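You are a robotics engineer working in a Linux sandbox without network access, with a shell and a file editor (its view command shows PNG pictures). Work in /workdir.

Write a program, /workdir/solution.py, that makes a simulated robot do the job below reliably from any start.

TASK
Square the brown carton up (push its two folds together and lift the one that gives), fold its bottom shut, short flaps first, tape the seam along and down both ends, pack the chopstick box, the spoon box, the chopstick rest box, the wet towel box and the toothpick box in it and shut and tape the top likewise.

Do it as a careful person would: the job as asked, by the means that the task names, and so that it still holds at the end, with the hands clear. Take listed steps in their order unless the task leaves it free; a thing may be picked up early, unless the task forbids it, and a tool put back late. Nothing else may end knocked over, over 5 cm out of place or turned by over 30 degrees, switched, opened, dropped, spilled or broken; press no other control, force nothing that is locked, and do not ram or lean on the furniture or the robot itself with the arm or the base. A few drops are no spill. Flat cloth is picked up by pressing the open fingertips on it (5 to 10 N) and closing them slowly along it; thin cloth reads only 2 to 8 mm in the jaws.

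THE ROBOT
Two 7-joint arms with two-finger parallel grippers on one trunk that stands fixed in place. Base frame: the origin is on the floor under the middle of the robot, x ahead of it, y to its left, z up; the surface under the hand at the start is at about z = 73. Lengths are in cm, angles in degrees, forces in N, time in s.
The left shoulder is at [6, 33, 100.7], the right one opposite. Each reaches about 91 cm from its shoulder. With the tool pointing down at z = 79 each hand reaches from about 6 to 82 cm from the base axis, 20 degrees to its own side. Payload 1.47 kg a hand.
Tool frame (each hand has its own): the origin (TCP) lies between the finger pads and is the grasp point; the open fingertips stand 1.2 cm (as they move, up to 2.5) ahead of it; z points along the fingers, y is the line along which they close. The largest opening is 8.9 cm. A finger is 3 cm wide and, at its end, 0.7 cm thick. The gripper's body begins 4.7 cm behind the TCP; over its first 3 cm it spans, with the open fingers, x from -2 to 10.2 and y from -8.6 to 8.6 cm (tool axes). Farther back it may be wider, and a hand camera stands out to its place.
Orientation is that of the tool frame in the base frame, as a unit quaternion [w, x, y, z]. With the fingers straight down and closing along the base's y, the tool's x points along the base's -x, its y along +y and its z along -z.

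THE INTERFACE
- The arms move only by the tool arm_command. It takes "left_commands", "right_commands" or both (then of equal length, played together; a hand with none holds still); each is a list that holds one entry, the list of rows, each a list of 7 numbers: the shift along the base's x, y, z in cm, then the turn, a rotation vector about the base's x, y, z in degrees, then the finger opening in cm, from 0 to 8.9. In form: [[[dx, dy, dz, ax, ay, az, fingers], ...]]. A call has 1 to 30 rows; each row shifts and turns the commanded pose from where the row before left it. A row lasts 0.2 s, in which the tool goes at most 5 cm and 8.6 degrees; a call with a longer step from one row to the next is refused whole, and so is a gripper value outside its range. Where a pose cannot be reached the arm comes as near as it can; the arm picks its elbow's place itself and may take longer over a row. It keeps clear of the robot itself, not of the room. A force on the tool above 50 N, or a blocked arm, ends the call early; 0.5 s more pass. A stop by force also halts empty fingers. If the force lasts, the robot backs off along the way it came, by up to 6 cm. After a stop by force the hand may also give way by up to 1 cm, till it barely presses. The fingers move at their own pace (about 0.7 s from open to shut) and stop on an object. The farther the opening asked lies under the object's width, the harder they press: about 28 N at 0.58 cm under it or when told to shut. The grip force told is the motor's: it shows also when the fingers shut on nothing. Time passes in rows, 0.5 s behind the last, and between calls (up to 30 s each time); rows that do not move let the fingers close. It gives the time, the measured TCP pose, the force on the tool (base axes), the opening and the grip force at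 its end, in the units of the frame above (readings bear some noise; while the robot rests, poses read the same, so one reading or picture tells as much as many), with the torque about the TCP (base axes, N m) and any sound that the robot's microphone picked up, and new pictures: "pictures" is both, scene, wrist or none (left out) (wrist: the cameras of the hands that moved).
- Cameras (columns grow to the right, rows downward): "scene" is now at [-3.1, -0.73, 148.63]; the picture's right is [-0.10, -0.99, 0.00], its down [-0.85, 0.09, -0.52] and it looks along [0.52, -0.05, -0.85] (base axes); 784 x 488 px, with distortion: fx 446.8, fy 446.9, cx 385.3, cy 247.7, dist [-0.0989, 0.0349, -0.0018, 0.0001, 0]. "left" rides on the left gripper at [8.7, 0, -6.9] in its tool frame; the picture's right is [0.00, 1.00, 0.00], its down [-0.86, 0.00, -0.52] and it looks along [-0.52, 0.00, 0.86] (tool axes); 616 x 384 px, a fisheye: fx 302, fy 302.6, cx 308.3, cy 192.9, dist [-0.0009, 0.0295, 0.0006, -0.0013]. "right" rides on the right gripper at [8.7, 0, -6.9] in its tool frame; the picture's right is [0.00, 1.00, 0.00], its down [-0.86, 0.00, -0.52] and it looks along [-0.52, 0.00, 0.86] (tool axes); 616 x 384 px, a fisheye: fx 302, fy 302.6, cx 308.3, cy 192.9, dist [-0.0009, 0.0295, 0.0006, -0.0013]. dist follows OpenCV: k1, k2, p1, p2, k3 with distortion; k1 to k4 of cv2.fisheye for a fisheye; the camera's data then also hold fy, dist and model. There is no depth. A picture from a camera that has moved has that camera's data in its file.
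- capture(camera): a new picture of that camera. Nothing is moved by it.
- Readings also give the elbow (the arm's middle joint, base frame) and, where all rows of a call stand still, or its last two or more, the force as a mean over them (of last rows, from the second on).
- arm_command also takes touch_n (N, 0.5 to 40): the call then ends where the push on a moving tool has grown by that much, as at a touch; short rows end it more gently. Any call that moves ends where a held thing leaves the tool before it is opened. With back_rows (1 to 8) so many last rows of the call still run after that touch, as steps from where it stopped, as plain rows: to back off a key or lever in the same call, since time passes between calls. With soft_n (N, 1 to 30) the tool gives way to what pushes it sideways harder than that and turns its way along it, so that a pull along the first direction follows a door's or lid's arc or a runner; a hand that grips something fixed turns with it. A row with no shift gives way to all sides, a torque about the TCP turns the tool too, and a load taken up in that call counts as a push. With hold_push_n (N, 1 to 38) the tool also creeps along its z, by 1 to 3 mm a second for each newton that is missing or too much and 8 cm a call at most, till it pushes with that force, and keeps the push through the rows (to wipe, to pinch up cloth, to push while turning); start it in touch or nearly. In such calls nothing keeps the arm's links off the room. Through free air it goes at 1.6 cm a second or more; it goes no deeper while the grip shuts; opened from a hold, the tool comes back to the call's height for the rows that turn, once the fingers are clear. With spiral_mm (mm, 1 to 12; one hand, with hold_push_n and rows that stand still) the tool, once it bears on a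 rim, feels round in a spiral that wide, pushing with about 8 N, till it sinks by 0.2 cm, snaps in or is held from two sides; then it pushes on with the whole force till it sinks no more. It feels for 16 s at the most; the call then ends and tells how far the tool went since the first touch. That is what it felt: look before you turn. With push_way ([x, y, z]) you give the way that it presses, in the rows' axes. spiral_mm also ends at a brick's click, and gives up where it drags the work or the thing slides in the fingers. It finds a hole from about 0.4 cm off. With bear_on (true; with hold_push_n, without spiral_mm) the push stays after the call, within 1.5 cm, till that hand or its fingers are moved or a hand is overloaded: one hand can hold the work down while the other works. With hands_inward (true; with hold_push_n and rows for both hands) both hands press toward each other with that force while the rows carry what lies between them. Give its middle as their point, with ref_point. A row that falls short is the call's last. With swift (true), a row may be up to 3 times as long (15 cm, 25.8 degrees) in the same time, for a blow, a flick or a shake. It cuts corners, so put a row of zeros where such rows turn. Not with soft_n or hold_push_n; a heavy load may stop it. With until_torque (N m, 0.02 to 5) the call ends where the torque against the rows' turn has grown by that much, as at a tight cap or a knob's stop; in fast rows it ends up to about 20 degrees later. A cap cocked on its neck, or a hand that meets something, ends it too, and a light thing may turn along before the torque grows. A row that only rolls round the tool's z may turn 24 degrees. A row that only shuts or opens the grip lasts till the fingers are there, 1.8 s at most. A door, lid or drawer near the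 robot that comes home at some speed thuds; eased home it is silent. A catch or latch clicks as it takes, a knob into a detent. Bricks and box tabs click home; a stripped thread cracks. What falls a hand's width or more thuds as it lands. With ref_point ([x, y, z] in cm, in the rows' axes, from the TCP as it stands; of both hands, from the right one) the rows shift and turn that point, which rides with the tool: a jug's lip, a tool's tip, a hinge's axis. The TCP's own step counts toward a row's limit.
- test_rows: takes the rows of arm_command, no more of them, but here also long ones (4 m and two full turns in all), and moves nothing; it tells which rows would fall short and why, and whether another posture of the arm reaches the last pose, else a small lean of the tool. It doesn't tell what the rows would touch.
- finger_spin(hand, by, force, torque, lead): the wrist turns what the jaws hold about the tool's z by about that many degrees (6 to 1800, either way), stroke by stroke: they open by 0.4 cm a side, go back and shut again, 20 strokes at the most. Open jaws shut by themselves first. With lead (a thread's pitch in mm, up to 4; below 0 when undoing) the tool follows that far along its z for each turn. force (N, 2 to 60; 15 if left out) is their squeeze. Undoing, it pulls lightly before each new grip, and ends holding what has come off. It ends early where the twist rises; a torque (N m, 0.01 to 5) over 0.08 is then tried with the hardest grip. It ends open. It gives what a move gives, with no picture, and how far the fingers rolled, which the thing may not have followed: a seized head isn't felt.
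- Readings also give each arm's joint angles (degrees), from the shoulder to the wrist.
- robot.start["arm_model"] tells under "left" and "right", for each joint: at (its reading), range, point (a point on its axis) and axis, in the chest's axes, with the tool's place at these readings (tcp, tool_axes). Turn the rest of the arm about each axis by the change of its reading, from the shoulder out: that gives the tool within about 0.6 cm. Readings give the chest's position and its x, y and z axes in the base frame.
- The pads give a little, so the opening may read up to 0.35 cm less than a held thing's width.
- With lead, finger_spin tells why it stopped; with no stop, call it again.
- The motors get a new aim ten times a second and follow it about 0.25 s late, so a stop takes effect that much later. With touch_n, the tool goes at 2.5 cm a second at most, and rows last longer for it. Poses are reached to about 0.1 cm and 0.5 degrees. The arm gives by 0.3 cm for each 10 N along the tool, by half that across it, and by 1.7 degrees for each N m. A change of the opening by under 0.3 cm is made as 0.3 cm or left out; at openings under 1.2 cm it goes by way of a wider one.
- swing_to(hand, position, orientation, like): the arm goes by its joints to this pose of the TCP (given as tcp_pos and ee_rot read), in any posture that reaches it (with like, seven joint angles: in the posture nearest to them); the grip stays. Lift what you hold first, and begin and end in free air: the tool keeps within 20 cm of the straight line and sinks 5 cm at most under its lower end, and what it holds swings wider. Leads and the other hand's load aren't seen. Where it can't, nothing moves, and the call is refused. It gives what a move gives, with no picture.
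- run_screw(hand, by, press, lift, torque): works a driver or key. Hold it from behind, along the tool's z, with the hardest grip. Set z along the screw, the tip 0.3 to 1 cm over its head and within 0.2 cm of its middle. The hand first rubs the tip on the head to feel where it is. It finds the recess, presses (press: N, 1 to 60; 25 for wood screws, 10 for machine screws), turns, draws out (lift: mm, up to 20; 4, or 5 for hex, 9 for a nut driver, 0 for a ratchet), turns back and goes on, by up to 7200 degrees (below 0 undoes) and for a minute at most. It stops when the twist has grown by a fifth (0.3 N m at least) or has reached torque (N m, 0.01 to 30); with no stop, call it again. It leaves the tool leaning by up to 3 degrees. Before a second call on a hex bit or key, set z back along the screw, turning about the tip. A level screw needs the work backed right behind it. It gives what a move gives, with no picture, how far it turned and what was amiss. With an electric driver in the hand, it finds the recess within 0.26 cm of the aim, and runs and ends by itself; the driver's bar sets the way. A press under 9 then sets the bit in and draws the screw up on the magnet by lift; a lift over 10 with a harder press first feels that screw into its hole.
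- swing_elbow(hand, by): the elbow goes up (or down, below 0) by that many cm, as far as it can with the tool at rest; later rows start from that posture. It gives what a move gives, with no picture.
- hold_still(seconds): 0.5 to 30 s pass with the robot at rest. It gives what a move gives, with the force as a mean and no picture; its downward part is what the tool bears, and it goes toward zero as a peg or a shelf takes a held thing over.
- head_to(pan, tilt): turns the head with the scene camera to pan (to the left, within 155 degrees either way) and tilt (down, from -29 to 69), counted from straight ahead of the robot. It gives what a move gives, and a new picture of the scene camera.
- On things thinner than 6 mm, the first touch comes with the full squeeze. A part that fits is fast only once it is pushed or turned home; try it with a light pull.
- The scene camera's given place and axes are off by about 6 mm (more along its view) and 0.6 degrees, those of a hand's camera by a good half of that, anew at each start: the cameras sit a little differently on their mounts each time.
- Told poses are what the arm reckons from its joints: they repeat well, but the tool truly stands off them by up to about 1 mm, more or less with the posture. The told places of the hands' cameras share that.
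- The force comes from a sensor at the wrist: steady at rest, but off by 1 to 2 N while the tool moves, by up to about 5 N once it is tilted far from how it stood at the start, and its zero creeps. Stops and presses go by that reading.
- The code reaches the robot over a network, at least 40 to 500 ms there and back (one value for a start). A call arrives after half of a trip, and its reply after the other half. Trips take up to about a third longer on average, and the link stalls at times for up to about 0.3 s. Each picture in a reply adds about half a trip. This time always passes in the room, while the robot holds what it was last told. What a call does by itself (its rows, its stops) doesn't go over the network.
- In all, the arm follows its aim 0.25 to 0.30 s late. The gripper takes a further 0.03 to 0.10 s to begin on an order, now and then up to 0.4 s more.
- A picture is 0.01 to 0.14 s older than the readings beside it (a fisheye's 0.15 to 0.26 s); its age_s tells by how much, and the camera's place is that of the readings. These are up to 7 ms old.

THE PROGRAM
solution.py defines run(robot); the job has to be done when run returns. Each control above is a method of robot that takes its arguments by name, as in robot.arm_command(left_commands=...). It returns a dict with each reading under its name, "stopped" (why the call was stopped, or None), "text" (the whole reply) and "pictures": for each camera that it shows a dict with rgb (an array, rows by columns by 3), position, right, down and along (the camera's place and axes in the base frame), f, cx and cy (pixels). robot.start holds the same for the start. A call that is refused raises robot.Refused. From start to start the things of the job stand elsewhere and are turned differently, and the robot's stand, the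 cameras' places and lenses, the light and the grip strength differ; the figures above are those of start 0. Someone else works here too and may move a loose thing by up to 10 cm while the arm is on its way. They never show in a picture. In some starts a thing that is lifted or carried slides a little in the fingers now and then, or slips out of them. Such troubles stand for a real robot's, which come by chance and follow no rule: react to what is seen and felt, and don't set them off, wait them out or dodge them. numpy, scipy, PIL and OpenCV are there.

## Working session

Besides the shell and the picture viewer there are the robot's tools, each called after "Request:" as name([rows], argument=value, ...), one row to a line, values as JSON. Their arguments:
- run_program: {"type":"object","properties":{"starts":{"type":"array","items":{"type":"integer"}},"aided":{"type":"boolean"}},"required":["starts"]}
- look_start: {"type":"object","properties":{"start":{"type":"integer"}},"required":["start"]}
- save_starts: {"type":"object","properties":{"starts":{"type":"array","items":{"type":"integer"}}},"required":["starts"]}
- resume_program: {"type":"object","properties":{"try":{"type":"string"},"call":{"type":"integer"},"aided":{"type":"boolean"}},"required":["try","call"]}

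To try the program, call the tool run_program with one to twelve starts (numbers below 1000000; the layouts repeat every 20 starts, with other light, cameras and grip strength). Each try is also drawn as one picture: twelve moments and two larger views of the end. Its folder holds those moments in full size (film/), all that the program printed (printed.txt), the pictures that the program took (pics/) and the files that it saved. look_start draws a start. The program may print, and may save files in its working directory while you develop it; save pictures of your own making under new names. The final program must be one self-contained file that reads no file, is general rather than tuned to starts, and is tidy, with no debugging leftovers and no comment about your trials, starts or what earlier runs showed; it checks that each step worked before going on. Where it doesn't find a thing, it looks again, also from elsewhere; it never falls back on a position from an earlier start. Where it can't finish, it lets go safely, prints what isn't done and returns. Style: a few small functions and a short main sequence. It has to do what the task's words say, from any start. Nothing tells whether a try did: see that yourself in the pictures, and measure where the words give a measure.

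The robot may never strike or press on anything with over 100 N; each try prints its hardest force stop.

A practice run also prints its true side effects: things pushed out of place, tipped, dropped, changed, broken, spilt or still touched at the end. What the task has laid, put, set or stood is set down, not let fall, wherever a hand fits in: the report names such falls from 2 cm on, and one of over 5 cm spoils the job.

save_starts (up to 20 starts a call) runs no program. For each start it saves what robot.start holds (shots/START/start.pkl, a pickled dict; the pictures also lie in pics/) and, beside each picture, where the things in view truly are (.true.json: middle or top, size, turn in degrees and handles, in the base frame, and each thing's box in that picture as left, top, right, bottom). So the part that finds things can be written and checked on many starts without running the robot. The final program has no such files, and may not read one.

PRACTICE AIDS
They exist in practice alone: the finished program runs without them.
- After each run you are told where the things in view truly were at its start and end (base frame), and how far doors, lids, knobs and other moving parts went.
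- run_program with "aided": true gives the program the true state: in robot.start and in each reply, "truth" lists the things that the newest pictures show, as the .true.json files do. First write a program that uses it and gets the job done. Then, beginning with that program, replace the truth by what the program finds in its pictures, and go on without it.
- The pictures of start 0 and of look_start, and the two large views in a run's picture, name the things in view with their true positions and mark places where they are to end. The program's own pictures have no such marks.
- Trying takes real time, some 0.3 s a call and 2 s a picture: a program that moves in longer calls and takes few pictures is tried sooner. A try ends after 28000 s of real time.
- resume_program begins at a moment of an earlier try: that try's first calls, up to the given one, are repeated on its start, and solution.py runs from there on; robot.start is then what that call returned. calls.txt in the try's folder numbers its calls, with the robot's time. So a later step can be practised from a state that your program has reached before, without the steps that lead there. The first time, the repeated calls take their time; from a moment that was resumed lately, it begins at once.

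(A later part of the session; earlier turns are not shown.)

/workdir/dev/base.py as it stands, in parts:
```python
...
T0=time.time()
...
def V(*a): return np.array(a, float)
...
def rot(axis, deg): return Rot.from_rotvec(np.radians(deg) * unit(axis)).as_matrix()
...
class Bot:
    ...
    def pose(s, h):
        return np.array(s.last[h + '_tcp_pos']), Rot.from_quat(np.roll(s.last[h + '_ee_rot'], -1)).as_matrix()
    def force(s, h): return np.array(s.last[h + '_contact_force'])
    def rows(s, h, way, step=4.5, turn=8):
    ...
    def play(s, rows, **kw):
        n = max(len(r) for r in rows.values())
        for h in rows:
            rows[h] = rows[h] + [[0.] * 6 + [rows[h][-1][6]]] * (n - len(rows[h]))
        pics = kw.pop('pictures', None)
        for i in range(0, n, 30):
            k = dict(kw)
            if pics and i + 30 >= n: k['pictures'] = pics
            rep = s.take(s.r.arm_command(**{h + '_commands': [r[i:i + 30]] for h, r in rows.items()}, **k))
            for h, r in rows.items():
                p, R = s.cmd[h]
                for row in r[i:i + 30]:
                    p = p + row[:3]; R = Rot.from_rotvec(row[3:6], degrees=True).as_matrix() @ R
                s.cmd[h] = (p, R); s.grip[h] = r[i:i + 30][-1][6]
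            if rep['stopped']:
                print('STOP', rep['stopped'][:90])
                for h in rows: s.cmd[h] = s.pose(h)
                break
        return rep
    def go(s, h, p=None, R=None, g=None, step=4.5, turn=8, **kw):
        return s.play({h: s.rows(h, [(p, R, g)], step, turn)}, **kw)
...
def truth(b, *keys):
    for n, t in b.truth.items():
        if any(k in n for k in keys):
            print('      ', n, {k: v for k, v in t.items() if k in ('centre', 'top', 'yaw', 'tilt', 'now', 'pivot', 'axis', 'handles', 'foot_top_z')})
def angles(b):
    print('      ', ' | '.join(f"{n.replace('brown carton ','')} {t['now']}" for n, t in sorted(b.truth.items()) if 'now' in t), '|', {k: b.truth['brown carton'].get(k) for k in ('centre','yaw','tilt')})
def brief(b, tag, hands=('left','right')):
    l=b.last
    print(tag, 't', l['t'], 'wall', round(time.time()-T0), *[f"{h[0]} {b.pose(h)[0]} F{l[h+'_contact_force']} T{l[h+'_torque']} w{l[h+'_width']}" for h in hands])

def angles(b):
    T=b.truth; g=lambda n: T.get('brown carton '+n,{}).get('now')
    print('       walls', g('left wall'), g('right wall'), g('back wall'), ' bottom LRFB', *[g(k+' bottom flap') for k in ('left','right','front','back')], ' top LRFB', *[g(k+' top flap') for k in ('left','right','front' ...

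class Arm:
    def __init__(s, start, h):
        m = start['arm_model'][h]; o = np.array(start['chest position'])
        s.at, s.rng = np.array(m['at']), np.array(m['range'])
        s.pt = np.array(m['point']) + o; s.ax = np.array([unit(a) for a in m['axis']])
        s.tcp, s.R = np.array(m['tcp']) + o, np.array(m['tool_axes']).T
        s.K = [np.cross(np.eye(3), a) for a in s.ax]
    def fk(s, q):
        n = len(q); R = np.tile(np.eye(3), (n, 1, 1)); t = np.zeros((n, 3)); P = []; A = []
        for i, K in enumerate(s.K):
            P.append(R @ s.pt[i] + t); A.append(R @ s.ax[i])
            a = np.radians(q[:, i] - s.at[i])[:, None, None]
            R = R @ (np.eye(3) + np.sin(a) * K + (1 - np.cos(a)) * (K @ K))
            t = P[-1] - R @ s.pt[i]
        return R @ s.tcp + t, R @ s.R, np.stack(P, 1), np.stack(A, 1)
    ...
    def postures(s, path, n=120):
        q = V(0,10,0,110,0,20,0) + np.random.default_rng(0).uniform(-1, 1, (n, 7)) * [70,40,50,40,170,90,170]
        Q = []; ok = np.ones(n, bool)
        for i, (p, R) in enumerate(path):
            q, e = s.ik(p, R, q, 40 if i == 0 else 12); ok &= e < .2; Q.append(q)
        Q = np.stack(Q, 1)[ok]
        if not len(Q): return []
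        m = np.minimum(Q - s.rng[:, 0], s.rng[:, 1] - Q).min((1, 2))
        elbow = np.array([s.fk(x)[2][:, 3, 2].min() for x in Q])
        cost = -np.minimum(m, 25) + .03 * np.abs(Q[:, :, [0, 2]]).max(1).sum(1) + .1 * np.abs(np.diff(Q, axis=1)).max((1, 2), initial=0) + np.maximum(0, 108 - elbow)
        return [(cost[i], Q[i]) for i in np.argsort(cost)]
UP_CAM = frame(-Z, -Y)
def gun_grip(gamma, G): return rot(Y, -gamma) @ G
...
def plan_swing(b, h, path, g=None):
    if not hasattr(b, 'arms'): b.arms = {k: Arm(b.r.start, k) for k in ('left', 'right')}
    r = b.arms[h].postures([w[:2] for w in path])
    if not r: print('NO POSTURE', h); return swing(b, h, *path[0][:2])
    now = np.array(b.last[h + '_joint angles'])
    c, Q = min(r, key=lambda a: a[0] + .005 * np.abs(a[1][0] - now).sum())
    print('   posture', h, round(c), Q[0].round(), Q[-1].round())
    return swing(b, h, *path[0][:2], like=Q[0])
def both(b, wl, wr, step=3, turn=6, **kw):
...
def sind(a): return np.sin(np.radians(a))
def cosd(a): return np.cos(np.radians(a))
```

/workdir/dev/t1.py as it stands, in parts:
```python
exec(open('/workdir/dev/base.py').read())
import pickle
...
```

```bash
cd /workdir && python3 - <<'E'
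s=open('dev/base.py').read()
a=s.index("        m = np.minimum(Q - s.rng[:, 0]"); b=s.index("        return [(cost[i]")
s=s[:a]+'''        m = np.minimum(Q - s.rng[:, 0], s.rng[:, 1] - Q).min((1, 2))
        P = s.fk(Q.reshape(-1, 7))[2].reshape(len(Q), -1, 7, 3)
        cost = (-np.minimum(m, 25) + np.abs(Q).max(1) @ [.03, 0, .03, 0, .04, 0, 0] + .1 * np.abs(np.diff(Q, axis=1)).max((1, 2), initial=0)
                + np.maximum(0, 108 - P[:, :, 3, 2].min(1)) + 2 * np.maximum(0, 92 - P[:, :, 5, 2].min(1)))
'''+s[b:]
s=s.replace("print('STOP', rep['stopped'][:90])","print('STOP', rep['stopped'][:200] if 'as much as was asked' not in rep['stopped'] else 'touch')")
s+='''
BOARD = 73.8
def reach(w): return np.sqrt(30.25 - (w / 2 - .81) ** 2) - 2.97
def pad(point, R, w, side=0, x=0): return point - R @ V(x, side * w / 2, reach(w)), R, w
def restore(b):
    for h in ('left', 'right'):
        if b.last[h + '_finger_force'] > 8: b.grip[h] = 0
'''
open('dev/base.py','w').write(s)
E
cat > dev/s2.py <<'E'
def square(b, c, yaw):
    Q = rot(Z, yaw); ex, ey = Q[:, 0], Q[:, 1]; R0 = Q @ UP_CAM; RF = rot(ex, 20) @ R0; W = 5
    A = c + ey * 12 - ex * 2.8; A[2] = BOARD; C = A - ey * 41
    stop = lambda p, t=0: pad(p, rot(ex, -t) @ R0, 0)
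    fork = lambda p: pad(p, RF, W, 1)
    plan_swing(b, 'left', [stop(A + Z * 10), stop(A), stop(A - ey * 7, 25)])
    plan_swing(b, 'right', [fork(C + Z * 10), fork(C), fork(C + ey * 29 + Z * 12)])
    both(b, [stop(A + Z * 10)] * 3 + [stop(A - ey * .5 + Z * 2.2), stop(A + ey * 2.4 + Z * 2.2), stop(A + ey * 1.5 + Z * 1.5)],
         [fork(C + Z * 10)] * 3 + [fork(C - ey * .9 + Z * 5), fork(C - ey * .9 + Z * 2.5), fork(C - ey * .9 + Z * 1.7)], step=2)
    for h in ('left', 'right'):
        b.go(h, b.cmd[h][0] - Z * 2.2, step=.3, touch_n=3); brief(b, 'board', [h])
        b.go(h, b.pose(h)[0] + Z * .22)
    b.go('right', b.cmd['right'][0] + ey * 3.5, step=.2, touch_n=5); brief(b, 'touch')
    L = b.cmd['left'][0] - Z * reach(0); q0 = b.pose('right')[0] + RF @ V(0, W / 2, reach(W))
    print('gap', (L - q0) @ ey - .7)
    def at(a, press=0):
        load = np.interp(a, [2, 3, 15, 22, 40, 60, 80, 90], [1.0, 1.4, 2.2, 2, 1, .5, .3, 0])
        shift = np.interp(a, [45, 70], [0, 7]); tilt = np.interp(a, [50, 80], [0, 25])
        top = 74.6 + 17 * sind(a) + np.interp(a, [2, 20], [.7, .3]) - press
        depth = W * sind(20)
        out = 24.7 + .4 * sind(a) + 17 * cosd(a) + .4 * sind(a) - (depth * sind(20) / cosd(20) if a < 70 else (depth - .4) * cosd(a) / sind(a))
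        q = L - ey * (out + shift - load); q[2] = max(top - depth, q0[2])
        if a <= 3: q = q0 + ey * load
        return stop(L - ey * shift + Z * .7 * sind(tilt), tilt), fork(q)
    for seg in ([2, 3, 5, 7, 10, 14, 18, 22], [26, 30, 35, 40, 45], range(50, 85, 5)):
        w = [at(a) for a in seg]
        both(b, [x[0] for x in w], [x[1] for x in w], step=.9, turn=4, pictures='scene'); brief(b, seg[-1]); angles(b)
    b.go('right', *at(82, .8)[1], step=.3); brief(b, 'press')
    b.go('left', b.cmd['left'][0] + ey * 6 + Z * 14, step=3)
    b.go('left', b.cmd['left'][0] + ey * 12 + Z * 6, pictures='scene'); brief(b, 'left off'); angles(b)
    for seg in (range(85, 110, 5), range(110, 130, 5), [130, 133, 135], [137], [139]):
        b.play({'right': b.rows('right', [at(a, np.interp(a, [90, 120], [.8, .5]))[1] for a in seg], 1)}, pictures='scene'); brief(b, seg[-1], ['right']); angles(b)
        if b.force('right')[2] > 25: break
    b.play({'right': b.rows('right', [at(a)[1] for a in range(130, 65, -10)], 2)})
    b.go('right', b.cmd['right'][0] - ey * 3 + Z * 6, pictures='scene'); angles(b)
def run(robot):
    b = Bot(robot); t = b.truth['brown carton']
    square(b, V(*t['centre']), t['yaw'] + 90)
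E
cat dev/base.py dev/s2.py > solution.py; python3 -c "exec(open('solution.py').read())"
```

```text
(no output)
```

Request:
run_program(starts=[0,1], aided=true)

```text
start 0: the program ran to its end; ended at 53 s after 21 calls; force stops 1, the hardest at 53 N; side effects: none; picture: runs/008_start0/film.png
truly, at the start (base frame, cm): brown carton middle [43.6, 10.6, 74.0], turned -90.0 degrees; chopstick box middle [47.3, -44.5, 75.3], turned 166.0 degrees; brown carton inside top [39.1, 10.6, 82.6], turned -90.0 degrees; spoon box middle [32.3, 33.6, 75.6], turned -88.0 degrees; chopstick rest box middle [40.3, 33.1, 75.3], turned -93.0 degrees; wet towel box middle [48.4, 36.8, 75.6], turned 74.0 degrees; toothpick box middle [59.9, 30.8, 75.4], turned -14.0 degrees; brown carton back bottom flap middle [34.2, -6.4, 75.0], turned to 0.0 degrees (shut 90.0, open 0.0); brown carton back wall middle [43.5, -6.4, 75.0], turned to 178.0 degrees (shut 90.0, open 0.0); teal prep board middle [44.1, 1.1, 73.4], turned -90.0 degrees; brown carton back top flap middle [52.9, -6.4, 75.0], turned to 0.0 degrees (shut 90.0, open 0.0); brown carton left wall middle [43.6, 14.1, 74.7], turned to 2.0 degrees (shut 90.0, open 0.0); brown carton left bottom flap middle [34.6, 14.1, 74.7], turned to 0.0 degrees (shut 90.0, open 0.0); brown carton front bottom flap middle [34.2, 10.6, 74.0], turned to 0.0 degrees (shut 90.0, open 0.0); brown carton left top flap middle [52.6, 14.1, 74.7], turned to 0.0 degrees (shut 90.0, open 0.0); red tape gun middle [43.9, -28.4, 76.7], turned 0.0 degrees
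truly, at the end (base frame, cm): brown carton middle [43.6, 12.6, 74.0], turned -91.0 degrees; chopstick box middle [47.3, -44.5, 75.3], turned 166.0 degrees; brown carton inside top [39.1, 12.6, 82.7], turned -91.0 degrees; spoon box middle [33.0, 45.8, 75.6], turned -91.0 degrees; chopstick rest box middle [40.6, 44.4, 75.3], turned -91.0 degrees; wet towel box middle [48.1, 45.2, 75.6], turned 82.0 degrees; toothpick box middle [62.2, 33.2, 75.3], turned -59.0 degrees; brown carton back wall middle [43.4, -4.4, 75.0], turned to 178.0 degrees (shut 90.0, open 0.0); brown carton back bottom flap middle [34.0, -4.3, 74.9], turned to 0.4 degrees (shut 90.0, open 0.0); brown carton back top flap middle [52.7, -4.5, 74.9], turned to 0.4 degrees (shut 90.0, open 0.0); red tape gun middle [43.9, -28.4, 76.7], turned 0.0 degrees; teal prep board middle [44.1, 1.1, 73.4], turned -90.0 degrees; brown carton left wall middle [43.6, 16.1, 74.7], turned to 2.0 degrees (shut 90.0, open 0.0); brown carton left bottom flap middle [34.6, 16.2, 74.6], turned to 0.4 degrees (shut 90.0, open 0.0); brown carton left top flap middle [52.6, 16.0, 74.6], turned to 0.2 degrees (shut 90.0, open 0.0); brown carton front bottom flap middle [34.2, 12.7, 74.0], turned to -0.1 degrees (shut 90.0, open 0.0)
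truly, parts that move: brown carton back bottom flap turns from 90 (shut) to 0 (open) degrees: 0 at the start, 0 to 0.4 on the way, 0.4 at the end; brown carton back wall turns from 90 (shut) to 0 (open) degrees: 178 at the start, 177.9 to 178 on the way, 178 at the end; brown carton back top flap turns from 90 (shut) to 0 (open) degrees: 0 at the start, 0 to 0.4 on the way, 0.4 at the end; brown carton left wall turns from 90 (shut) to 0 (open) degrees: 2 at the start, 2 to 2.1 on the way, 2 at the end; brown carton left bottom flap turns from 90 (shut) to 0 (open) degrees: 0 at the start, 0 to 0.6 on the way, 0.4 at the end; brown carton front bottom flap turns from 90 (shut) to 0 (open) degrees: 0 at the start, -0.3 to 0 on the way, -0.1 at the end; brown carton left top flap turns from 90 (shut) to 0 (open) degrees: 0 at the start, 0 to 0.2 on the way, 0.2 at the end; brown carton front top flap turns from 90 (shut) to 0 (open) degrees: 0 at the start, 0 to 0 on the way, 0 at the end
None 177.9  bottom LRFB 0.0 None 0.0 0.0  top LRFB 0.0 None 0.0 0.0  at [43.7, 12.9, 75.6] -90.0 8
45 t 28.9 wall 59 l [40.74 25.55 76.51] F[0.2, 28.2, 1.6] T[0.63, -0.07, -0.09] w0.0 r [ 41.29 -11.88  88.57] F[-0.6, -35.7, 10.1] T[-1.16, 0.14, 0.4] w5.72
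       walls 2.1 None 177.9  bottom LRFB 0.0 -0.0 0.0 0.0  top LRFB 0.0 None 0.0 0.0  at [43.8, 13.6, 77.3] -90.0 16
80 t 33.3 wall 70 l [41.36 19.69 77.1 ] F[-3.2, 29.7, 19.6] T[0.47, 0.11, -0.14] w0.0 r [ 41.53 -10.61  94.12] F[-0.5, -31.2, 19.3] T[0.09, 0.22, 0.36] w5.61
       walls 2.1 None 178.0  bottom LRFB 0.0 -0.0 0.0 0.0  top LRFB 0.0 None 0.0 0.0  at [44.2, 9.2, 80.5] -90.0 33
STOP stopped in row 3 (right hand): the force on the tool passed its limit at 53 N (the readings are from after the stop); the commanded pose is now the measured one
press t 35.0 wall 75 l [41.39 19.73 77.21] F[-1.7, 1.7, 5.6] T[0.04, -0.04, -0.05] w0.0 r [ 41.81 -10.62  94.38] F[-0.9, -3.2, 3.6] T[0.61, 0.17, 0.28] w5.17
left off t 38.5 wall 83 l [41.43 37.8  97.08] F[-0.3, -0.3, 0.1] T[0.05, -0.05, 0.02] w0.0 r [ 41.77 -10.63  94.1 ] F[-0.3, -1.9, 2.2] T[0.31, -0.01, 0.03] w5.13
       walls 2.0 None 178.0  bottom LRFB 0.0 -0.0 0.0 0.0  top LRFB 0.0 None 0.0 0.0  at [44.3, 9.6, 80.5] -90.0 33
105 t 41.8 wall 91 r [41.03 -2.95 91.96] F[0.0, -6.6, 6.3] T[0.95, -0.02, 0.06] w5.52
       walls 2.0 None 178.0  bottom LRFB 0.6 -0.0 -0.3 0.0  top LRFB 0.0 None 0.0 0.0  at [44.0, 18.1, 79.7] -91.0 29
125 t 44.4 wall 98 r [41.18  1.92 89.92] F[-0.3, -8.9, 9.7] T[2.0, 0.11, 0.16] w5.63
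       walls 2.0 None 178.0  bottom LRFB 0.6 -0.0 -0.3 0.0  top LRFB 0.0 None 0.0 0.0  at [44.3, 23.7, 79.0] -91.0 25
135 t 46.1 wall 103 r [41.33  3.8  88.05] F[-0.2, -10.2, 10.3] T[2.26, 0.19, 0.16] w5.87
       walls 2.0 None 178.0  bottom LRFB 0.6 -0.0 -0.3 0.0  top LRFB 0.0 None 0.0 0.0  at [44.4, 26.3, 78.3] -91.0 22
137 t 47.3 wall 107 r [41.33  4.16 87.61] F[-0.4, -9.9, 10.9] T[2.42, 0.19, 0.23] w5.92
       walls 2.0 None 178.0  bottom LRFB 0.6 -0.0 -0.3 0.0  top LRFB 0.0 None 0.0 0.0  at [44.4, 26.8, 78.2] -91.0 21
139 t 48.5 wall 111 r [41.32  4.6  87.24] F[0.2, -8.0, 9.8] T[2.51, 0.19, 0.14] w5.92
       walls 2.0 None 178.0  bottom LRFB 0.6 -0.0 -0.3 0.0  top LRFB 0.0 None 0.0 0.0  at [44.4, 27.4, 78.1] -91.0 20
STOP stopped in row 12 (right hand): the held thing left the tool; the commanded pose is now the measured one
       walls 2.0 None 178.0  bottom LRFB 0.4 -0.0 -0.1 0.4  top LRFB 0.2 None 0.0 0.4  at [43.6, 12.6, 74.0] -91.0 0

start 1: the program ran to its end; ended at 53 s after 21 calls; force stops 0; side effects: none; picture: runs/008_start1/film.png
truly, at the start (base frame, cm): brown carton middle [65.5, 10.5, 74.0], turned -90.0 degrees; chopstick box middle [70.1, -44.4, 75.3], turned 146.0 degrees; brown carton inside top [61.0, 10.6, 82.6], turned -90.0 degrees; spoon box middle [54.4, 33.6, 75.6], turned -88.0 degrees; chopstick rest box middle [62.4, 33.0, 75.3], turned -93.0 degrees; wet towel box middle [70.4, 33.5, 75.6], turned -89.0 degrees; toothpick box middle [78.6, 37.1, 75.4], turned -168.0 degrees; brown carton back bottom flap middle [56.0, -6.4, 75.0], turned to 0.0 degrees (shut 90.0, open 0.0); brown carton right bottom flap middle [56.3, -9.9, 74.3], turned to -0.0 degrees (shut 90.0, open 0.0); brown carton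 back wall middle [65.3, -6.5, 75.0], turned to 178.0 degrees (shut 90.0, open 0.0); red tape gun middle [65.5, -28.5, 76.7], turned 0.0 degrees; teal prep board middle [65.9, 1.0, 73.4], turned -90.0 degrees; brown carton front bottom flap middle [56.1, 10.6, 74.0], turned to 0.0 degrees (shut 90.0, open 0.0); brown carton back top flap middle [74.7, -6.6, 75.0], turned to 0.0 degrees (shut 90.0, open 0.0); brown carton left bottom flap middle [56.5, 14.1, 74.7], turned to 0.0 degrees (shut 90.0, open 0.0); brown carton left wall middle [65.5, 14.0, 74.7], turned to 2.0 degrees (shut 90.0, open 0.0)
truly, at the end (base frame, cm): brown carton middle [65.8, 21.1, 74.0], turned -90.0 degrees; chopstick box middle [70.1, -44.4, 75.3], turned 146.0 degrees; brown carton inside top [61.3, 21.1, 82.7], turned -90.0 degrees; spoon box middle [54.6, 45.7, 75.6], turned -90.0 degrees; chopstick rest box middle [62.4, 44.4, 75.3], turned -90.0 degrees; wet towel box middle [70.7, 45.2, 75.6], turned -90.0 degrees; toothpick box middle [78.9, 40.7, 75.4], turned 180.0 degrees; brown carton left wall middle [65.8, 24.6, 74.7], turned to 2.0 degrees (shut 90.0, open 0.0); brown carton back wall middle [65.7, 4.1, 75.0], turned to 178.0 degrees (shut 90.0, open 0.0); brown carton left bottom flap middle [56.8, 24.6, 74.6], turned to 0.5 degrees (shut 90.0, open 0.0); brown carton right bottom flap middle [56.6, 0.6, 74.3], turned to -0.2 degrees (shut 90.0, open 0.0); teal prep board middle [65.9, 1.0, 73.4], turned -90.0 degrees; brown carton back bottom flap middle [56.3, 4.1, 74.9], turned to 0.5 degrees (shut 90.0, open 0.0); brown carton left top flap middle [74.8, 24.5, 74.6], turned to 0.5 degrees (shut 90.0, open 0.0); brown carton front bottom flap middle [56.4, 21.1, 74.0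], turned to -0.2 degrees (shut 90.0, open 0.0); brown carton back top flap middle [75.0, 4.0, 74.9], turned to 0.6 degrees (shut 90.0, open 0.0)
truly, parts that move: brown carton back bottom flap turns from 90 (shut) to 0 (open) degrees: 0 at the start, 0 to 0.5 on the way, 0.5 at the end; brown carton right bottom flap turns from 90 (shut) to 0 (open) degrees: -0 at the start, -0.2 to -0 on the way, -0.2 at the end; brown carton back wall turns from 90 (shut) to 0 (open) degrees: 178 at the start, 177.9 to 178 on the way, 178 at the end; brown carton front bottom flap turns from 90 (shut) to 0 (open) degrees: 0 at the start, -0.4 to 0 on the way, -0.2 at the end; brown carton back top flap turns from 90 (shut) to 0 (open) degrees: 0 at the start, 0 to 0.6 on the way, 0.6 at the end; brown carton left bottom flap turns from 90 (shut) to 0 (open) degrees: 0 at the start, 0 to 0.6 on the way, 0.5 at the end; brown carton left wall turns from 90 (shut) to 0 (open) degrees: 2 at the start, 2 to 2.1 on the way, 2 at the end; brown carton left top flap turns from 90 (shut) to 0 (open) degrees: 0 at the start, 0 to 0.8 on the way, 0.5 at the end
4.4, 1.1] T[-0.41, -0.05, 0.03] w5.26
       walls 2.1 None 177.9  bottom LRFB 0.0 -0.0 0.0 0.0  top LRFB 0.0 None 0.0 0.0  at [65.7, 12.8, 75.6] -90.0 8
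45 t 28.3 wall 54 l [62.8  25.59 76.4 ] F[0.0, 15.0, 0.5] T[0.27, 0.0, -0.07] w0.0 r [ 63.34 -12.16  88.67] F[-0.6, -22.0, 5.5] T[-0.67, -0.01, 0.17] w5.38
       walls 2.1 None 177.9  bottom LRFB 0.0 -0.0 0.0 0.0  top LRFB 0.0 None 0.0 0.0  at [65.8, 13.5, 77.4] -90.0 17
80 t 32.1 wall 65 l [62.87 19.94 76.15] F[0.4, 18.3, -5.4] T[0.38, -0.09, -0.04] w0.0 r [ 63.57 -11.38  94.2 ] F[-1.1, -24.9, 15.1] T[-0.08, 0.1, 0.27] w5.58
       walls 2.0 None 178.0  bottom LRFB 0.0 -0.2 -0.0 0.1  top LRFB 0.0 None 0.0 -0.0  at [66.0, 8.5, 80.5] -89.0 33
press t 33.8 wall 69 l [62.87 19.97 76.15] F[0.6, 18.8, -5.2] T[0.36, -0.09, 0.02] w0.0 r [ 63.77 -11.48  93.86] F[-2.3, -32.2, 19.9] T[0.0, 0.17, 0.46] w5.73
STOP stopped in row 6 (right hand): the held thing left the tool; the commanded pose is now the measured one
left off t 38.7 wall 81 l [62.76 36.17 96.44] F[0.1, 0.4, 0.0] T[-0.07, 0.0, 0.0] w0.0 r [62.68 -8.87 92.2 ] F[-0.4, 0.2, -1.1] T[0.02, -0.05, -0.03] w4.95
       walls 2.0 None 178.0  bottom LRFB 0.4 -0.1 -0.1 0.1  top LRFB 0.8 None -0.7 0.2  at [65.9, 13.5, 79.4] -91.0 27
105 t 41.6 wall 88 r [62.77 -3.09 92.04] F[-0.9, -3.8, 1.1] T[0.01, -0.09, -0.04] w5.03
       walls 2.0 None 178.0  bottom LRFB 0.6 -0.1 -0.3 0.1  top LRFB 0.8 None -0.7 0.2  at [66.1, 18.7, 79.5] -90.0 28
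125 t 44.3 wall 94 r [62.93  1.76 89.97] F[-0.9, -6.0, 3.8] T[0.59, 0.05, 0.09] w5.19
       walls 2.0 None 178.0  bottom LRFB 0.6 -0.1 -0.3 0.1  top LRFB 0.7 None -0.7 0.2  at [66.2, 24.3, 78.9] -90.0 24
135 t 46.1 wall 100 r [63.03  3.68 88.28] F[-0.5, -7.2, 6.4] T[1.52, 0.1, 0.09] w5.5
       walls 2.0 None 178.0  bottom LRFB 0.6 -0.1 -0.3 0.1  top LRFB 0.7 None -0.7 0.2  at [66.3, 26.6, 78.4] -90.0 22
137 t 47.4 wall 104 r [63.06  4.12 87.95] F[-0.7, -6.7, 6.6] T[1.7, 0.13, 0.11] w5.54
       walls 2.0 None 178.0  bottom LRFB 0.6 -0.1 -0.3 0.1  top LRFB 0.7 None -0.7 0.2  at [66.3, 27.1, 78.3] -90.0 21
139 t 48.7 wall 108 r [63.1   4.44 87.62] F[-0.7, -7.1, 7.0] T[1.89, 0.16, 0.17] w5.62
       walls 2.0 None 178.0  bottom LRFB 0.6 -0.1 -0.4 0.1  top LRFB 0.7 None -0.7 0.2  at [66.4, 27.5, 78.2] -90.0 21
STOP stopped in row 7 (right hand): the held thing left the tool; the commanded pose is now the measured one
       walls 2.0 None 178.0  bottom LRFB 0.5 -0.2 -0.2 0.5  top LRFB 0.5 None -0.7 0.6  at [65.8, 21.1, 74.0] -90.0 0
```

```bash
cd /workdir && cut -c1-200 runs/008_start0/printed.txt | head -14; cut -c1-190 runs/005_start0/printed.txt | tail -24 | sed 's/back bottom.*back wall/bw/' | cut -c1-170; cut -c1-190 runs/006_start0/printed.txt | head -50; tail -32 runs/006_start0/solution.py
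```

```text
   posture left -17 [-29. -16.  46. 147.  16.  45.   4.] [-53.  23.  66. 153.  16.  13.  -4.]
   posture right -16 [ 23. -11.  -6. 149.  29.  40.  -5.] [ 45.  15.   4. 117.  21.  35.  33.]
STOP touch
board t 13.9 wall 22 l [40.88 24.08 76.26] F[0.2, -0.2, 0.4] T[0.04, 0.01, -0.01] w0.0
STOP touch
board t 17.3 wall 28 r [ 40.82 -17.69  76.98] F[0.0, -0.2, 1.0] T[0.0, 0.04, 0.02] w4.99
STOP touch
touch t 21.9 wall 37 l [40.77 24.34 76.45] F[-0.1, 1.4, 0.1] T[0.09, -0.02, -0.01] w0.0 r [ 40.79 -15.57  77.12] F[0.2, -1.6, -0.6] T[0.0, 0.02, -0.01] w5.04
gap 40.524925915714824
22 t 25.4 wall 49 l [40.73 25.24 76.55] F[0.0, 21.1, 1.8] T[0.5, -0.06, -0.08] w0.0 r [ 41.   -13.74  82.54] F[-0.4, -25.9, 2.9] T[-0.73, 0.05, 0.26] w5.52
       walls 2.1 None 177.9  bottom LRFB 0.0 None 0.0 0.0  top LRFB 0.0 None 0.0 0.0  at [43.7, 12.9, 75.6] -90.0 8
45 t 28.9 wall 59 l [40.74 25.55 76.51] F[0.2, 28.2, 1.6] T[0.63, -0.07, -0.09] w0.0 r [ 41.29 -11.88  88.57] F[-0.6, -35.7, 10.1] T[-1.16, 0.14, 0.4] w5.72
       walls 2.1 None 177.9  bottom LRFB 0.0 -0.0 0.0 0.0  top LRFB 0.0 None 0.0 0.0  at [43.8, 13.6, 77.3] -90.0 16
80 t 33.3 wall 70 l [41.36 19.69 77.1 ] F[-3.2, 29.7, 19.6] T[0.47, 0.11, -0.14] w0.0 r [ 41.53 -10.61  94.12] F[-0.5, -31.2, 19.3] T[0.09, 0.22, 0.36] w5.61
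left_joint angles: [-30.2, 11.2, 40.3, 146.4, -17.9, 26.1, 115.9]
left_elbow: [15.99, 34.89, 128.71]
right_tcp_pos: [41.34, -19.05, 78.67]
right_ee_rot: [-0.004, -0.706, 0.708, -0.001]
right_contact_force: [-0.1, -7.4, -0.2]
right_torque: [-0.09, -0.01, -0.01]
right_width: 0.0
right_finger_force: 22.0
right_joint angles: [16.2, 3.8, 5.3, 147.2, -1.3, 29.4, 112.8]
right_elbow: [12.69, -30.49, 129.61]
right joints allow a turn about the tool's z of: [60.0, -290.0]
chest position: [0.0, -0.0, 100.7]
chest axes: [[1.0, 0.0, 0.0], [0.0, 1.0, 0.0], [0.0, 0.0, 1.0]]
head pan, tilt: [-5.8, 58.5]
       walls 2.0 None 178.0  bottom LRFB 0.0 None 0.0 0.0  top LRFB 0.0 None 0.0 0.0  at [43.5, 11.4, 74.6] -90.0 3
Traceback (most recent call last):
  File "solution.py", line 112, in run
    T=b.truth; a0=T['brown carton right wall']['now'];
                  ~^^^^^^^^^^^^^^^^^^^^^^^^^^^
KeyError: 'brown carton right wall'
dict_keys(['stopped', 'text', 't', 'left_tcp_pos', 'left_ee_rot', 'left_contact_force', 'left_torque', 'left_width', 'left_finger_force', 'left_joint angles', 'left_elbow', 'right_tcp_pos', 
0 t 25.1 wall 41 l [43.58 24.91 76.44] F[0.2, 8.4, -0.3] T[0.27, 0.03, -0.11] w2.05 r [ 41.39 -18.95  78.66] F[-0.1, -9.5, -0.1] T[-0.16, 0.02, 0.0] w0.0
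1 t 26.1 wall 44 l [43.59 24.98 76.44] F[0.0, 9.2, 0.5] T[0.27, 0.02, -0.12] w2.05 r [ 41.34 -18.88  78.66] F[-0.3, -10.9, -0.1] T[-0.23, -0.03, 0.0] w0.0
2 t 27.2 wall 47 l [43.58 25.09 76.44] F[0.4, 11.7, 0.0] T[0.34, 0.01, -0.16] w2.05 r [ 41.3  -18.78  78.68] F[-0.3, -13.4, 0.2] T[-0.24, 0.0, 0.0] w0.0
       walls 2.0 2.0 178.0  bottom LRFB 0.0 -0.0 0.0 0.0  top LRFB 0.0 -0.0 0.0 0.0  at [43.5, 11.6, 74.6] -90.0 3
3 t 29.1 wall 55 l [43.59 25.18 76.43] F[0.5, 13.8, -0.1] T[0.34, 0.02, -0.18] w2.05 r [ 41.36 -18.66  78.65] F[-0.6, -15.3, 0.4] T[-0.28, -0.01, 0.0] w0.0
4 t 30.2 wall 58 l [43.61 25.3  76.45] F[0.6, 15.9, 0.1] T[0.39, 0.0, -0.2] w2.05 r [ 41.36 -18.56  78.57] F[-0.7, -17.1, 0.7] T[-0.31, -0.03, 0.0] w0.0
5 t 31.2 wall 61 l [43.6  25.37 76.45] F[0.6, 17.5, 0.1] T[0.45, 0.01, -0.23] w2.05 r [ 41.32 -18.44  78.58] F[-0.6, -19.0, 0.8] T[-0.34, -0.04, 0.01] w0.0
       walls 2.0 2.0 178.0  bottom LRFB 0.0 -0.0 0.0 0.0  top LRFB 0.0 -0.0 0.0 0.0  at [43.6, 11.9, 74.6] -90.0 3
6 t 33.0 wall 69 l [43.62 25.47 76.44] F[0.7, 19.3, 0.0] T[0.47, -0.02, -0.26] w2.05 r [ 41.3  -18.36  78.54] F[-0.6, -20.8, 1.0] T[-0.37, -0.01, 0.01] w0.0
7 t 34.1 wall 72 l [43.61 25.57 76.46] F[0.7, 21.0, 0.2] T[0.51, -0.01, -0.28] w2.05 r [ 41.33 -18.25  78.62] F[-0.5, -22.6, 1.0] T[-0.42, 0.01, 0.01] w0.0
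8 t 35.1 wall 75 l [43.63 25.63 76.45] F[0.8, 22.0, -1.1] T[0.57, -0.03, -0.27] w2.05 r [ 41.34 -18.1   78.59] F[-1.7, -23.5, 2.4] T[-0.46, -0.1, 0.06] w0.0
       walls 9.2 9.2 170.8  bottom LRFB 0.0 -0.0 0.0 0.0  top LRFB 0.0 -0.0 0.0 0.0  at [43.6, 12.2, 74.0] -90.0 0
9 t 36.9 wall 82 l [43.63 25.66 76.45] F[0.6, 22.8, -0.1] T[0.56, -0.04, -0.29] w2.05 r [ 41.35 -18.05  78.6 ] F[-1.0, -25.7, 2.7] T[-0.46, 0.0, 0.06] w0.0
10 t 37.9 wall 84 l [43.62 25.71 76.45] F[0.7, 24.0, 0.2] T[0.61, -0.03, -0.31] w2.05 r [ 41.33 -17.95  78.61] F[-0.6, -26.9, 2.6] T[-0.49, -0.03, 0.06] w0.0
11 t 39.0 wall 87 l [43.62 25.86 76.46] F[0.7, 26.1, -0.2] T[0.68, -0.04, -0.34] w2.05 r [ 41.35 -17.82  78.62] F[-1.1, -29.4, 3.1] T[-0.54, -0.04, 0.08] w0.0
       walls 9.1 9.1 170.9  bottom LRFB 0.0 -0.0 0.0 0.0  top LRFB 0.0 -0.0 0.0 0.0  at [43.6, 12.4, 74.0] -90.0 0
12 t 40.8 wall 95 l [43.64 25.93 76.47] F[1.0, 27.5, 0.0] T[0.69, 0.0, -0.36] w2.05 r [ 41.33 -17.79  78.57] F[-0.8, -30.6, 3.0] T[-0.58, -0.03, 0.08] w0.0
13 t 41.9 wall 98 l [43.64 25.98 76.46] F[1.0, 29.0, 0.0] T[0.71, 0.0, -0.38] w2.05 r [ 41.32 -17.67  78.52] F[-1.1, -33.3, 3.5] T[-0.62, -0.04, 0.08] w0.0
       walls 9.0 9.0 171.0  bottom LRFB 0.0 -0.0 0.0 0.0  top LRFB 0.0 -0.0 0.0 0.0  at [43.6, 12.6, 74.0] -91.0 0
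20 t 44.1 wall 108 l [43.59 26.15 76.45] F[0.2, 11.2, -1.2] T[0.25, -0.01, -0.15] w2.05 r [ 41.35 -17.2   80.73] F[-0.2, -10.7, 1.1] T[-0.19, 0.0, -0.02] w0.0
       walls 16.7 16.7 163.3  bottom LRFB 0.0 -0.0 0.0 0.0  top LRFB 0.0 -0.0 0.0 0.0  at [43.6, 12.6, 74.0] -90.0 0
35 t 46.0 wall 115 l [43.56 26.45 76.43] F[0.0, 16.0, -1.0] T[0.38, -0.07, -0.15] w2.05 r [ 41.48 -15.55  84.2 ] F[-2.5, -21.1, 8.8] T[-0.27, 0.07, 0.07] w0.0
       walls 29.2 29.2 150.8  bottom LRFB 0.0 -0.0 0.0 0.0  top LRFB 0.0 -0.0 0.0 0.0  at [43.6, 12.9, 74.0] -90.0 0
50 t 48.1 wall 122 l [43.59 25.74 76.43] F[0.1, 3.2, -1.5] T[0.05, -0.01, -0.02] w2.05 r [ 41.48 -11.7   86.55] F[-0.2, -3.0, 1.3] T[0.06, 0.02, 0.0] w0.0
       walls 54.5 54.5 125.5  bottom LRFB 0.0 -0.1 0.2 0.0  top LRFB 0.0 -0.1 0.0 0.0  at [43.6, 12.0, 74.0] -90.0 0
65 t 50.3 wall 129 l [43.64 25.67 76.47] F[-0.5, 3.7, -0.3] T[-0.19, -0.04, -0.09] w2.05 r [41.42 -7.96 88.9 ] F[-0.1, -4.0, 0.7] T[0.13, -0.04, -0.01] w0.0
       walls 68.9 68.9 111.1  bottom LRFB 0.0 -0.1 0.2 0.0  top LRFB 0.0 -0.1 0.0 0.0  at [43.6, 11.9, 74.1] -91.0 1
80 t 52.5 wall 136 l [43.85 26.33 76.74] F[-0.5, 8.7, 1.0] T[-0.82, -0.12, -0.06] w2.05 r [41.51 -3.89 90.18] F[-0.1, -7.7, 0.7] T[0.13, -0.01, -0.02] w0.0
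       walls 85.4 85.4 94.6  bottom LRFB 0.0 -0.1 0.2 0.0  top LRFB 0.0 -0.1 0.0 0.0  at [43.8, 11.1, 74.1] -91.0 1
95 t 54.7 wall 143 l [43.93 26.97 77.03] F[0.1, 10.2, 2.2] T[-1.16, 0.1, 0.0] w2.05 r [41.46  0.11 90.12] F[-0.8, -13.5, 0.2] T[-0.25, 0.07, 0.0] w0.0
       walls 101.5 101.5 78.5  bottom LRFB 0.0 -0.1 0.2 0.0  top LRFB 0.0 -0.1 0.0 0.0  at [43.8, 11.6, 74.7] -91.0 2
110 t 56.9 wall 149 l [43.91 27.04 77.12] F[0.6, 3.2, 4.7] T[-0.44, 0.09, -0.01] w2.05 r [41.46  4.94 89.37] F[-0.1, -5.5, 0.8] T[-0.08, 0.0, -0.01] w0.0
       walls 134.9 134.9 45.1  bottom LRFB 0.0 -0.1 0.2 0.0  top LRFB 0.0 -0.1 0.0 0.0  at [43.5, 9.3, 75.8] -92.0 9
STOP stopped in row 6 (right hand): the force on the tool passed its limit at 58 N (the reading
125 t 59.1 wall 155 l [44.09 27.48 77.64] F[-1.5, 2.5, 5.3] T[-0.3, 0.13, -0.02] w2.05 r [42.01  7.54 89.47] F[-0.7, -3.6, 3.0] T[-0.02, 0.08, 0.02] w0.0
       walls 135.0 135.0 45.0  bottom LRFB 0.0 -0.0 0.2 0.0  top LRFB 0.0 -0.1 0.0 0.0  at [44.1, 11.8, 75.8] -91.0 9
-3 t 60.7 wall 159 l [43.99 27.29 77.5 ] F[0.3, 0.0, 1.8] T[0.29, -0.01, 0.0] w2.05 r [41.93  4.52 89.25] F[-0.2, -0.3, 0.6] T[0.0, 0.0, 0.01] w0.0
       walls 123.6 123.6 56.4  bottom LRFB 0.0 -0.0 0.2 0.0  top LRFB 0.0 -0.1 0.0 0.0  at [44.0, 11.8, 75.3] -90.0 6
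-6 t 62.3 wall 164 l [43.98 27.28 77.49] F[0.0, -0.8, 2.0] T[0.29, -0.02, -0.01] w2.05 r [42.    1.54 89.33] F[-0.1, -0.5, 0.5] T[0.01, 0.01, 0.0] w0.0
       walls 109.8 109.8 70.2  bottom LRFB 0.0 -0.0 0.2 0.0  top LRFB 0.0 -0.1 0.0 0.0  at [44.0, 11.1, 74.2] -90.0 1
-10 t 64.0 wall 168 l [43.98 27.28 77.49] F[-0.4, -0.9, 2.2] T[0.27, -0.03, 0.02] w2.05 r [41.99 -2.44 89.35] F[0.0, -0.3, 0.3] T[0.03, 0.01, 0.0] w0.0
       walls 91.7 91.7 88.3  bottom LRFB 0.0 -0.0 0.2 0.0  top LRFB 0.0 -0.1 0.0 0.0  at [44.0, 11.0, 74.0] -90.0 0
-15 t 66.0 wall 173 l [43.98 27.28 77.49] F[-0.1, -0.9, 2.1] T[0.17, 0.0, 0.01] w2.05 r [41.97 -7.44 89.29] F[0.2, -0.1, 0.1] T[0.01, 0.03, 0.0] w0.0
       walls 82.1 82.1 97.9  bottom LRFB 0.0 -0.0 0.2 0.0  top LRFB 0.0 -0.1 0.0 0.0  at [44.0, 11.0, 74.0] -90.0 0
still t 76.9 wall 188 l [43.98 27.28 77.49] F[-0.2, -1.0, 2.0] T[0.24, 0.0, 0.01] w2.05 r [41.96 -7.42 89.29] F[0.2, 0.0, 0.1] T[-0.01, 0.03, 0.0] w0.0
       walls 81.9 81.9 98.1  bottom LRFB 0.0 -0.0 0.2 0.0  top LRFB 0.0 -0.1 0.0 0.0  at [44.0, 11.0, 74.0] -90.0 0
def brief(b, tag, hands=('left','right')):
    l=b.last
    print(tag, 't', l['t'], 'wall', round(time.time()-T0), *[f"{h[0]} {b.pose(h)[0]} F{l[h+'_contact_force']} T{l[h+'_torque']} w{l[h+'_width']}" for h in hands])

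def angles(b):
    T=b.truth; g=lambda n: T.get('brown carton '+n,{}).get('now')
    print('       walls', g('left wall'), g('right wall'), g('back wall'), ' bottom LRFB', *[g(k+' bottom flap') for k in ('left','right','front','back')], ' top LRFB', *[g(k+' top flap') for k in ('left','right','front','back')], ' at', *[T.get('brown carton',{}).get(k) for k in ('centre','yaw','tilt')])
def run(robot):
    b = Bot(robot); print(robot.start.keys())
    RL = frame(-Z, X)
    RR = frame(-Z, -X)
    b.grip={'left':2,'right':0}
    b.cmd['right']=(b.pose('right')[0]+V(0,.15,0),RR)
    for i in range(14):
        b.go('right', b.cmd['right'][0]+V(0,.2,0)); brief(b,i)
        if i%3==2: snap(b,'scene'); snap(b,'right'); angles(b)
        if b.force('right')[1]<-35: break
    snap(b,'scene'); snap(b,'right'); angles(b)
    T=b.truth; a0=T['brown carton left wall']['now']; 
    if a0<5: return
    hinge = V(43.6, T['brown carton']['centre'][1]+12, 74)
    p0 = b.pose('right')[0]; pl=b.pose('left')[0]
    for a in (20,35,50,65,80,95,110,125):
        if a<a0+3: continue
        r = np.radians(a); r0 = np.radians(a0)
        Q = rot(X, -max(0,a-70))
        tip = p0+V(0,0,-2.44)+V(0,17*(np.cos(r0)-np.cos(r)),17*(np.sin(r)-np.sin(r0))-min(2.5,a/20))
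        b.play({'right': b.rows('right',[(tip+V(0,0,2.44),)], step=.8), 'left': b.rows('left',[(hinge+Q@(pl-hinge)+V(0,0,1.3*np.sin(np.radians(max(0,a-70)))*2.3), Q@RL)], turn=3)}, pictures='scene'); brief(b,a); angles(b)
    p = b.cmd['right'][0]
    for d in (3,6,10,15):
        b.go('right', p+V(0,-d,0), step=1, pictures='scene'); brief(b,-d); angles(b)
    b.take(robot.hold_still(seconds=10)); brief(b,'still'); snap(b,'scene'); angles(b)
```

```bash
cd /workdir && cat > dev/s2.py <<'E'
def square(b, c, yaw):
    Q = rot(Z, yaw); ex, ey = Q[:, 0], Q[:, 1]; R0 = Q @ UP_CAM; RF = rot(ex, 20) @ R0; W = 5
    A = c + ey * 12 - ex * 2.8; A[2] = BOARD; C = A - ey * 41
    stop = lambda p, t=0: pad(p + Z * .7 * sind(t), rot(ex, -t) @ R0, 0)
    fork = lambda p: pad(p, RF, W, 1)
    plan_swing(b, 'left', [stop(A + Z * 10), stop(A), stop(A - ey * 7, 25)])
    plan_swing(b, 'right', [stop(C + Z * 10), stop(C), fork(C + ey * 29 + Z * 12)])
    both(b, [stop(A + Z * 10)] * 3 + [stop(A - ey * .5 + Z * 2.2), stop(A + ey * 2.4 + Z * 2.2), stop(A + ey * 1.5 + Z * 1.5)],
         [stop(C + Z * 10)] * 3 + [stop(C - ey * 1.5 + Z * k) for k in (5, 2.5, 1.7)], step=2)
    for h in ('left', 'right'):
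        b.go(h, b.cmd[h][0] - Z * 2.2, step=.3, touch_n=3); brief(b, 'board', [h])
        b.go(h, b.pose(h)[0] + Z * .2)
    b.go('right', b.cmd['right'][0] + ey * 3.5, step=.25, touch_n=5); brief(b, 'touch')
    L, R = [b.pose(h)[0] - Z * reach(0) for h in ('left', 'right')]
    print('gap', (L - R) @ ey - 1.4)
    give = 0
    for _ in range(4):
        f = (b.force('left') - b.force('right')) @ ey / 2
        if f > 27: break
        give += (30 - f) / 22
        both(b, [stop(L - ey * give)], [stop(R + ey * give)], step=.4); brief(b, 'load')
    def corner(a): return L - ey * (24.7 + .8 * sind(a) + 17 * cosd(a)) + Z * (.6 + 17 * sind(a))
    def push(a, loaded=1):
        load = np.interp(a, [12, 22, 40], [give, .7 * give, .25]) * loaded
        r = R + ey * (17 * (1 - cosd(a)) + load) + Z * (17 * (sind(a) - sind(2)) - np.interp(a, [15, 50], [0, 2.5]))
        return stop(L - ey * load, np.interp(a, [45, 70], [0, 12])), stop(r)
    def run(w, **k): return both(b, [x[0] for x in w], [x[1] for x in w], turn=4, **k)
    for seg in (np.arange(2.7, 9, .7), [10, 12, 14, 17, 20, 24], [28, 32, 36, 40], range(45, 80, 5)):
        run([push(a) for a in seg], step=.9, pictures='scene'); brief(b, round(seg[-1])); angles(b)
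    run([push(a, 0) for a in range(65, 10, -10)], step=2)
    def at(a, press=0):
        load = np.interp(a, [15, 40, 80, 90], [.5, .7, .3, 0])
        shift = np.interp(a, [45, 70], [0, 6]); depth = W * sind(20)
        q = corner(a) + ey * (load - shift + (depth * sind(20) / cosd(20) if a < 70 else (depth - .4) * cosd(a) / sind(a))) + Z * (.3 - press - depth)
        return stop(L - ey * shift, np.interp(a, [50, 80], [0, 25])), fork(q)
    p, _, _ = at(15)[1]
    b.play({'right': b.rows('right', [(b.cmd['right'][0] - ey * .5 + Z * 8,), (p - ey * 2 + Z * 8, RF, W)], 3)}, pictures='scene'); angles(b)
    b.go('right', p - ey * 2, step=2, pictures='scene'); angles(b)
    for seg in ([15, 20, 25, 30, 35, 40, 45], range(50, 85, 5)):
        run([at(a) for a in seg], step=1, pictures='scene'); brief(b, seg[-1]); angles(b)
    b.go('right', *at(82, .8)[1], step=.3); brief(b, 'press')
    b.go('left', b.cmd['left'][0] + ey * 6 + Z * 14, step=3)
    b.go('left', b.cmd['left'][0] + ey * 12 + Z * 6, pictures='scene'); brief(b, 'left off'); angles(b)
    for seg in (range(85, 110, 5), range(110, 130, 5), [130, 133, 135], [137], [139]):
        b.play({'right': b.rows('right', [at(a, np.interp(a, [90, 120], [.8, .5]))[1] for a in seg], 1)}, pictures='scene'); brief(b, seg[-1], ['right']); angles(b)
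        if b.force('right')[2] > 25: break
    b.play({'right': b.rows('right', [at(a)[1] for a in range(130, 65, -10)], 2)})
    b.go('right', b.cmd['right'][0] - ey * 3 + Z * 6, pictures='scene'); angles(b)
def run(robot):
    b = Bot(robot); t = b.truth['brown carton']
    square(b, V(*t['centre']), t['yaw'] + 90)
E
python3 - <<'E'
s=open('/workdir/dev/base.py').read()
a=s.rindex("def angles(b):"); e=s.index("class Arm:")
s=s[:a]+'''def angles(b):
    T=b.truth; g=lambda n: T.get('brown carton '+n,{}).get('now')
    c=T.get('brown carton',{})
    print('    W', g('left wall'), g('right wall'), g('back wall'), 'B', *[g(k+' bottom flap') for k in ('left','right','front','back')], 'T', *[g(k+' top flap') for k in ('left','right','front','back')], *[c.get(k) for k in ('centre','yaw','tilt')])

'''+s[e:]
a=s.index("def angles(b):"); e=s.index("def brief")
s=s[:a]+s[e:]
s=s.replace("""    print(tag, 't', l['t'], 'wall', round(time.time()-T0), *[f"{h[0]} {b.pose(h)[0]} F{l[h+'_contact_force']} T{l[h+'_torque']} w{l[h+'_width']}" for h in hands])""",
"""    print(tag, 't', l['t'], *[f"{h[0]} {b.pose(h)[0].round(1)} F{np.round(l[h+'_contact_force']).astype(int)} w{l[h+'_width']}" for h in hands])""")
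s+='''
def quiet():
    print(' ' * 2400)
'''
open('/workdir/dev/base.py','w').write(s)
E
cat dev/base.py dev/s2.py > solution.py; python3 -c "exec(open('solution.py').read())"
```

```text
(no output)
```

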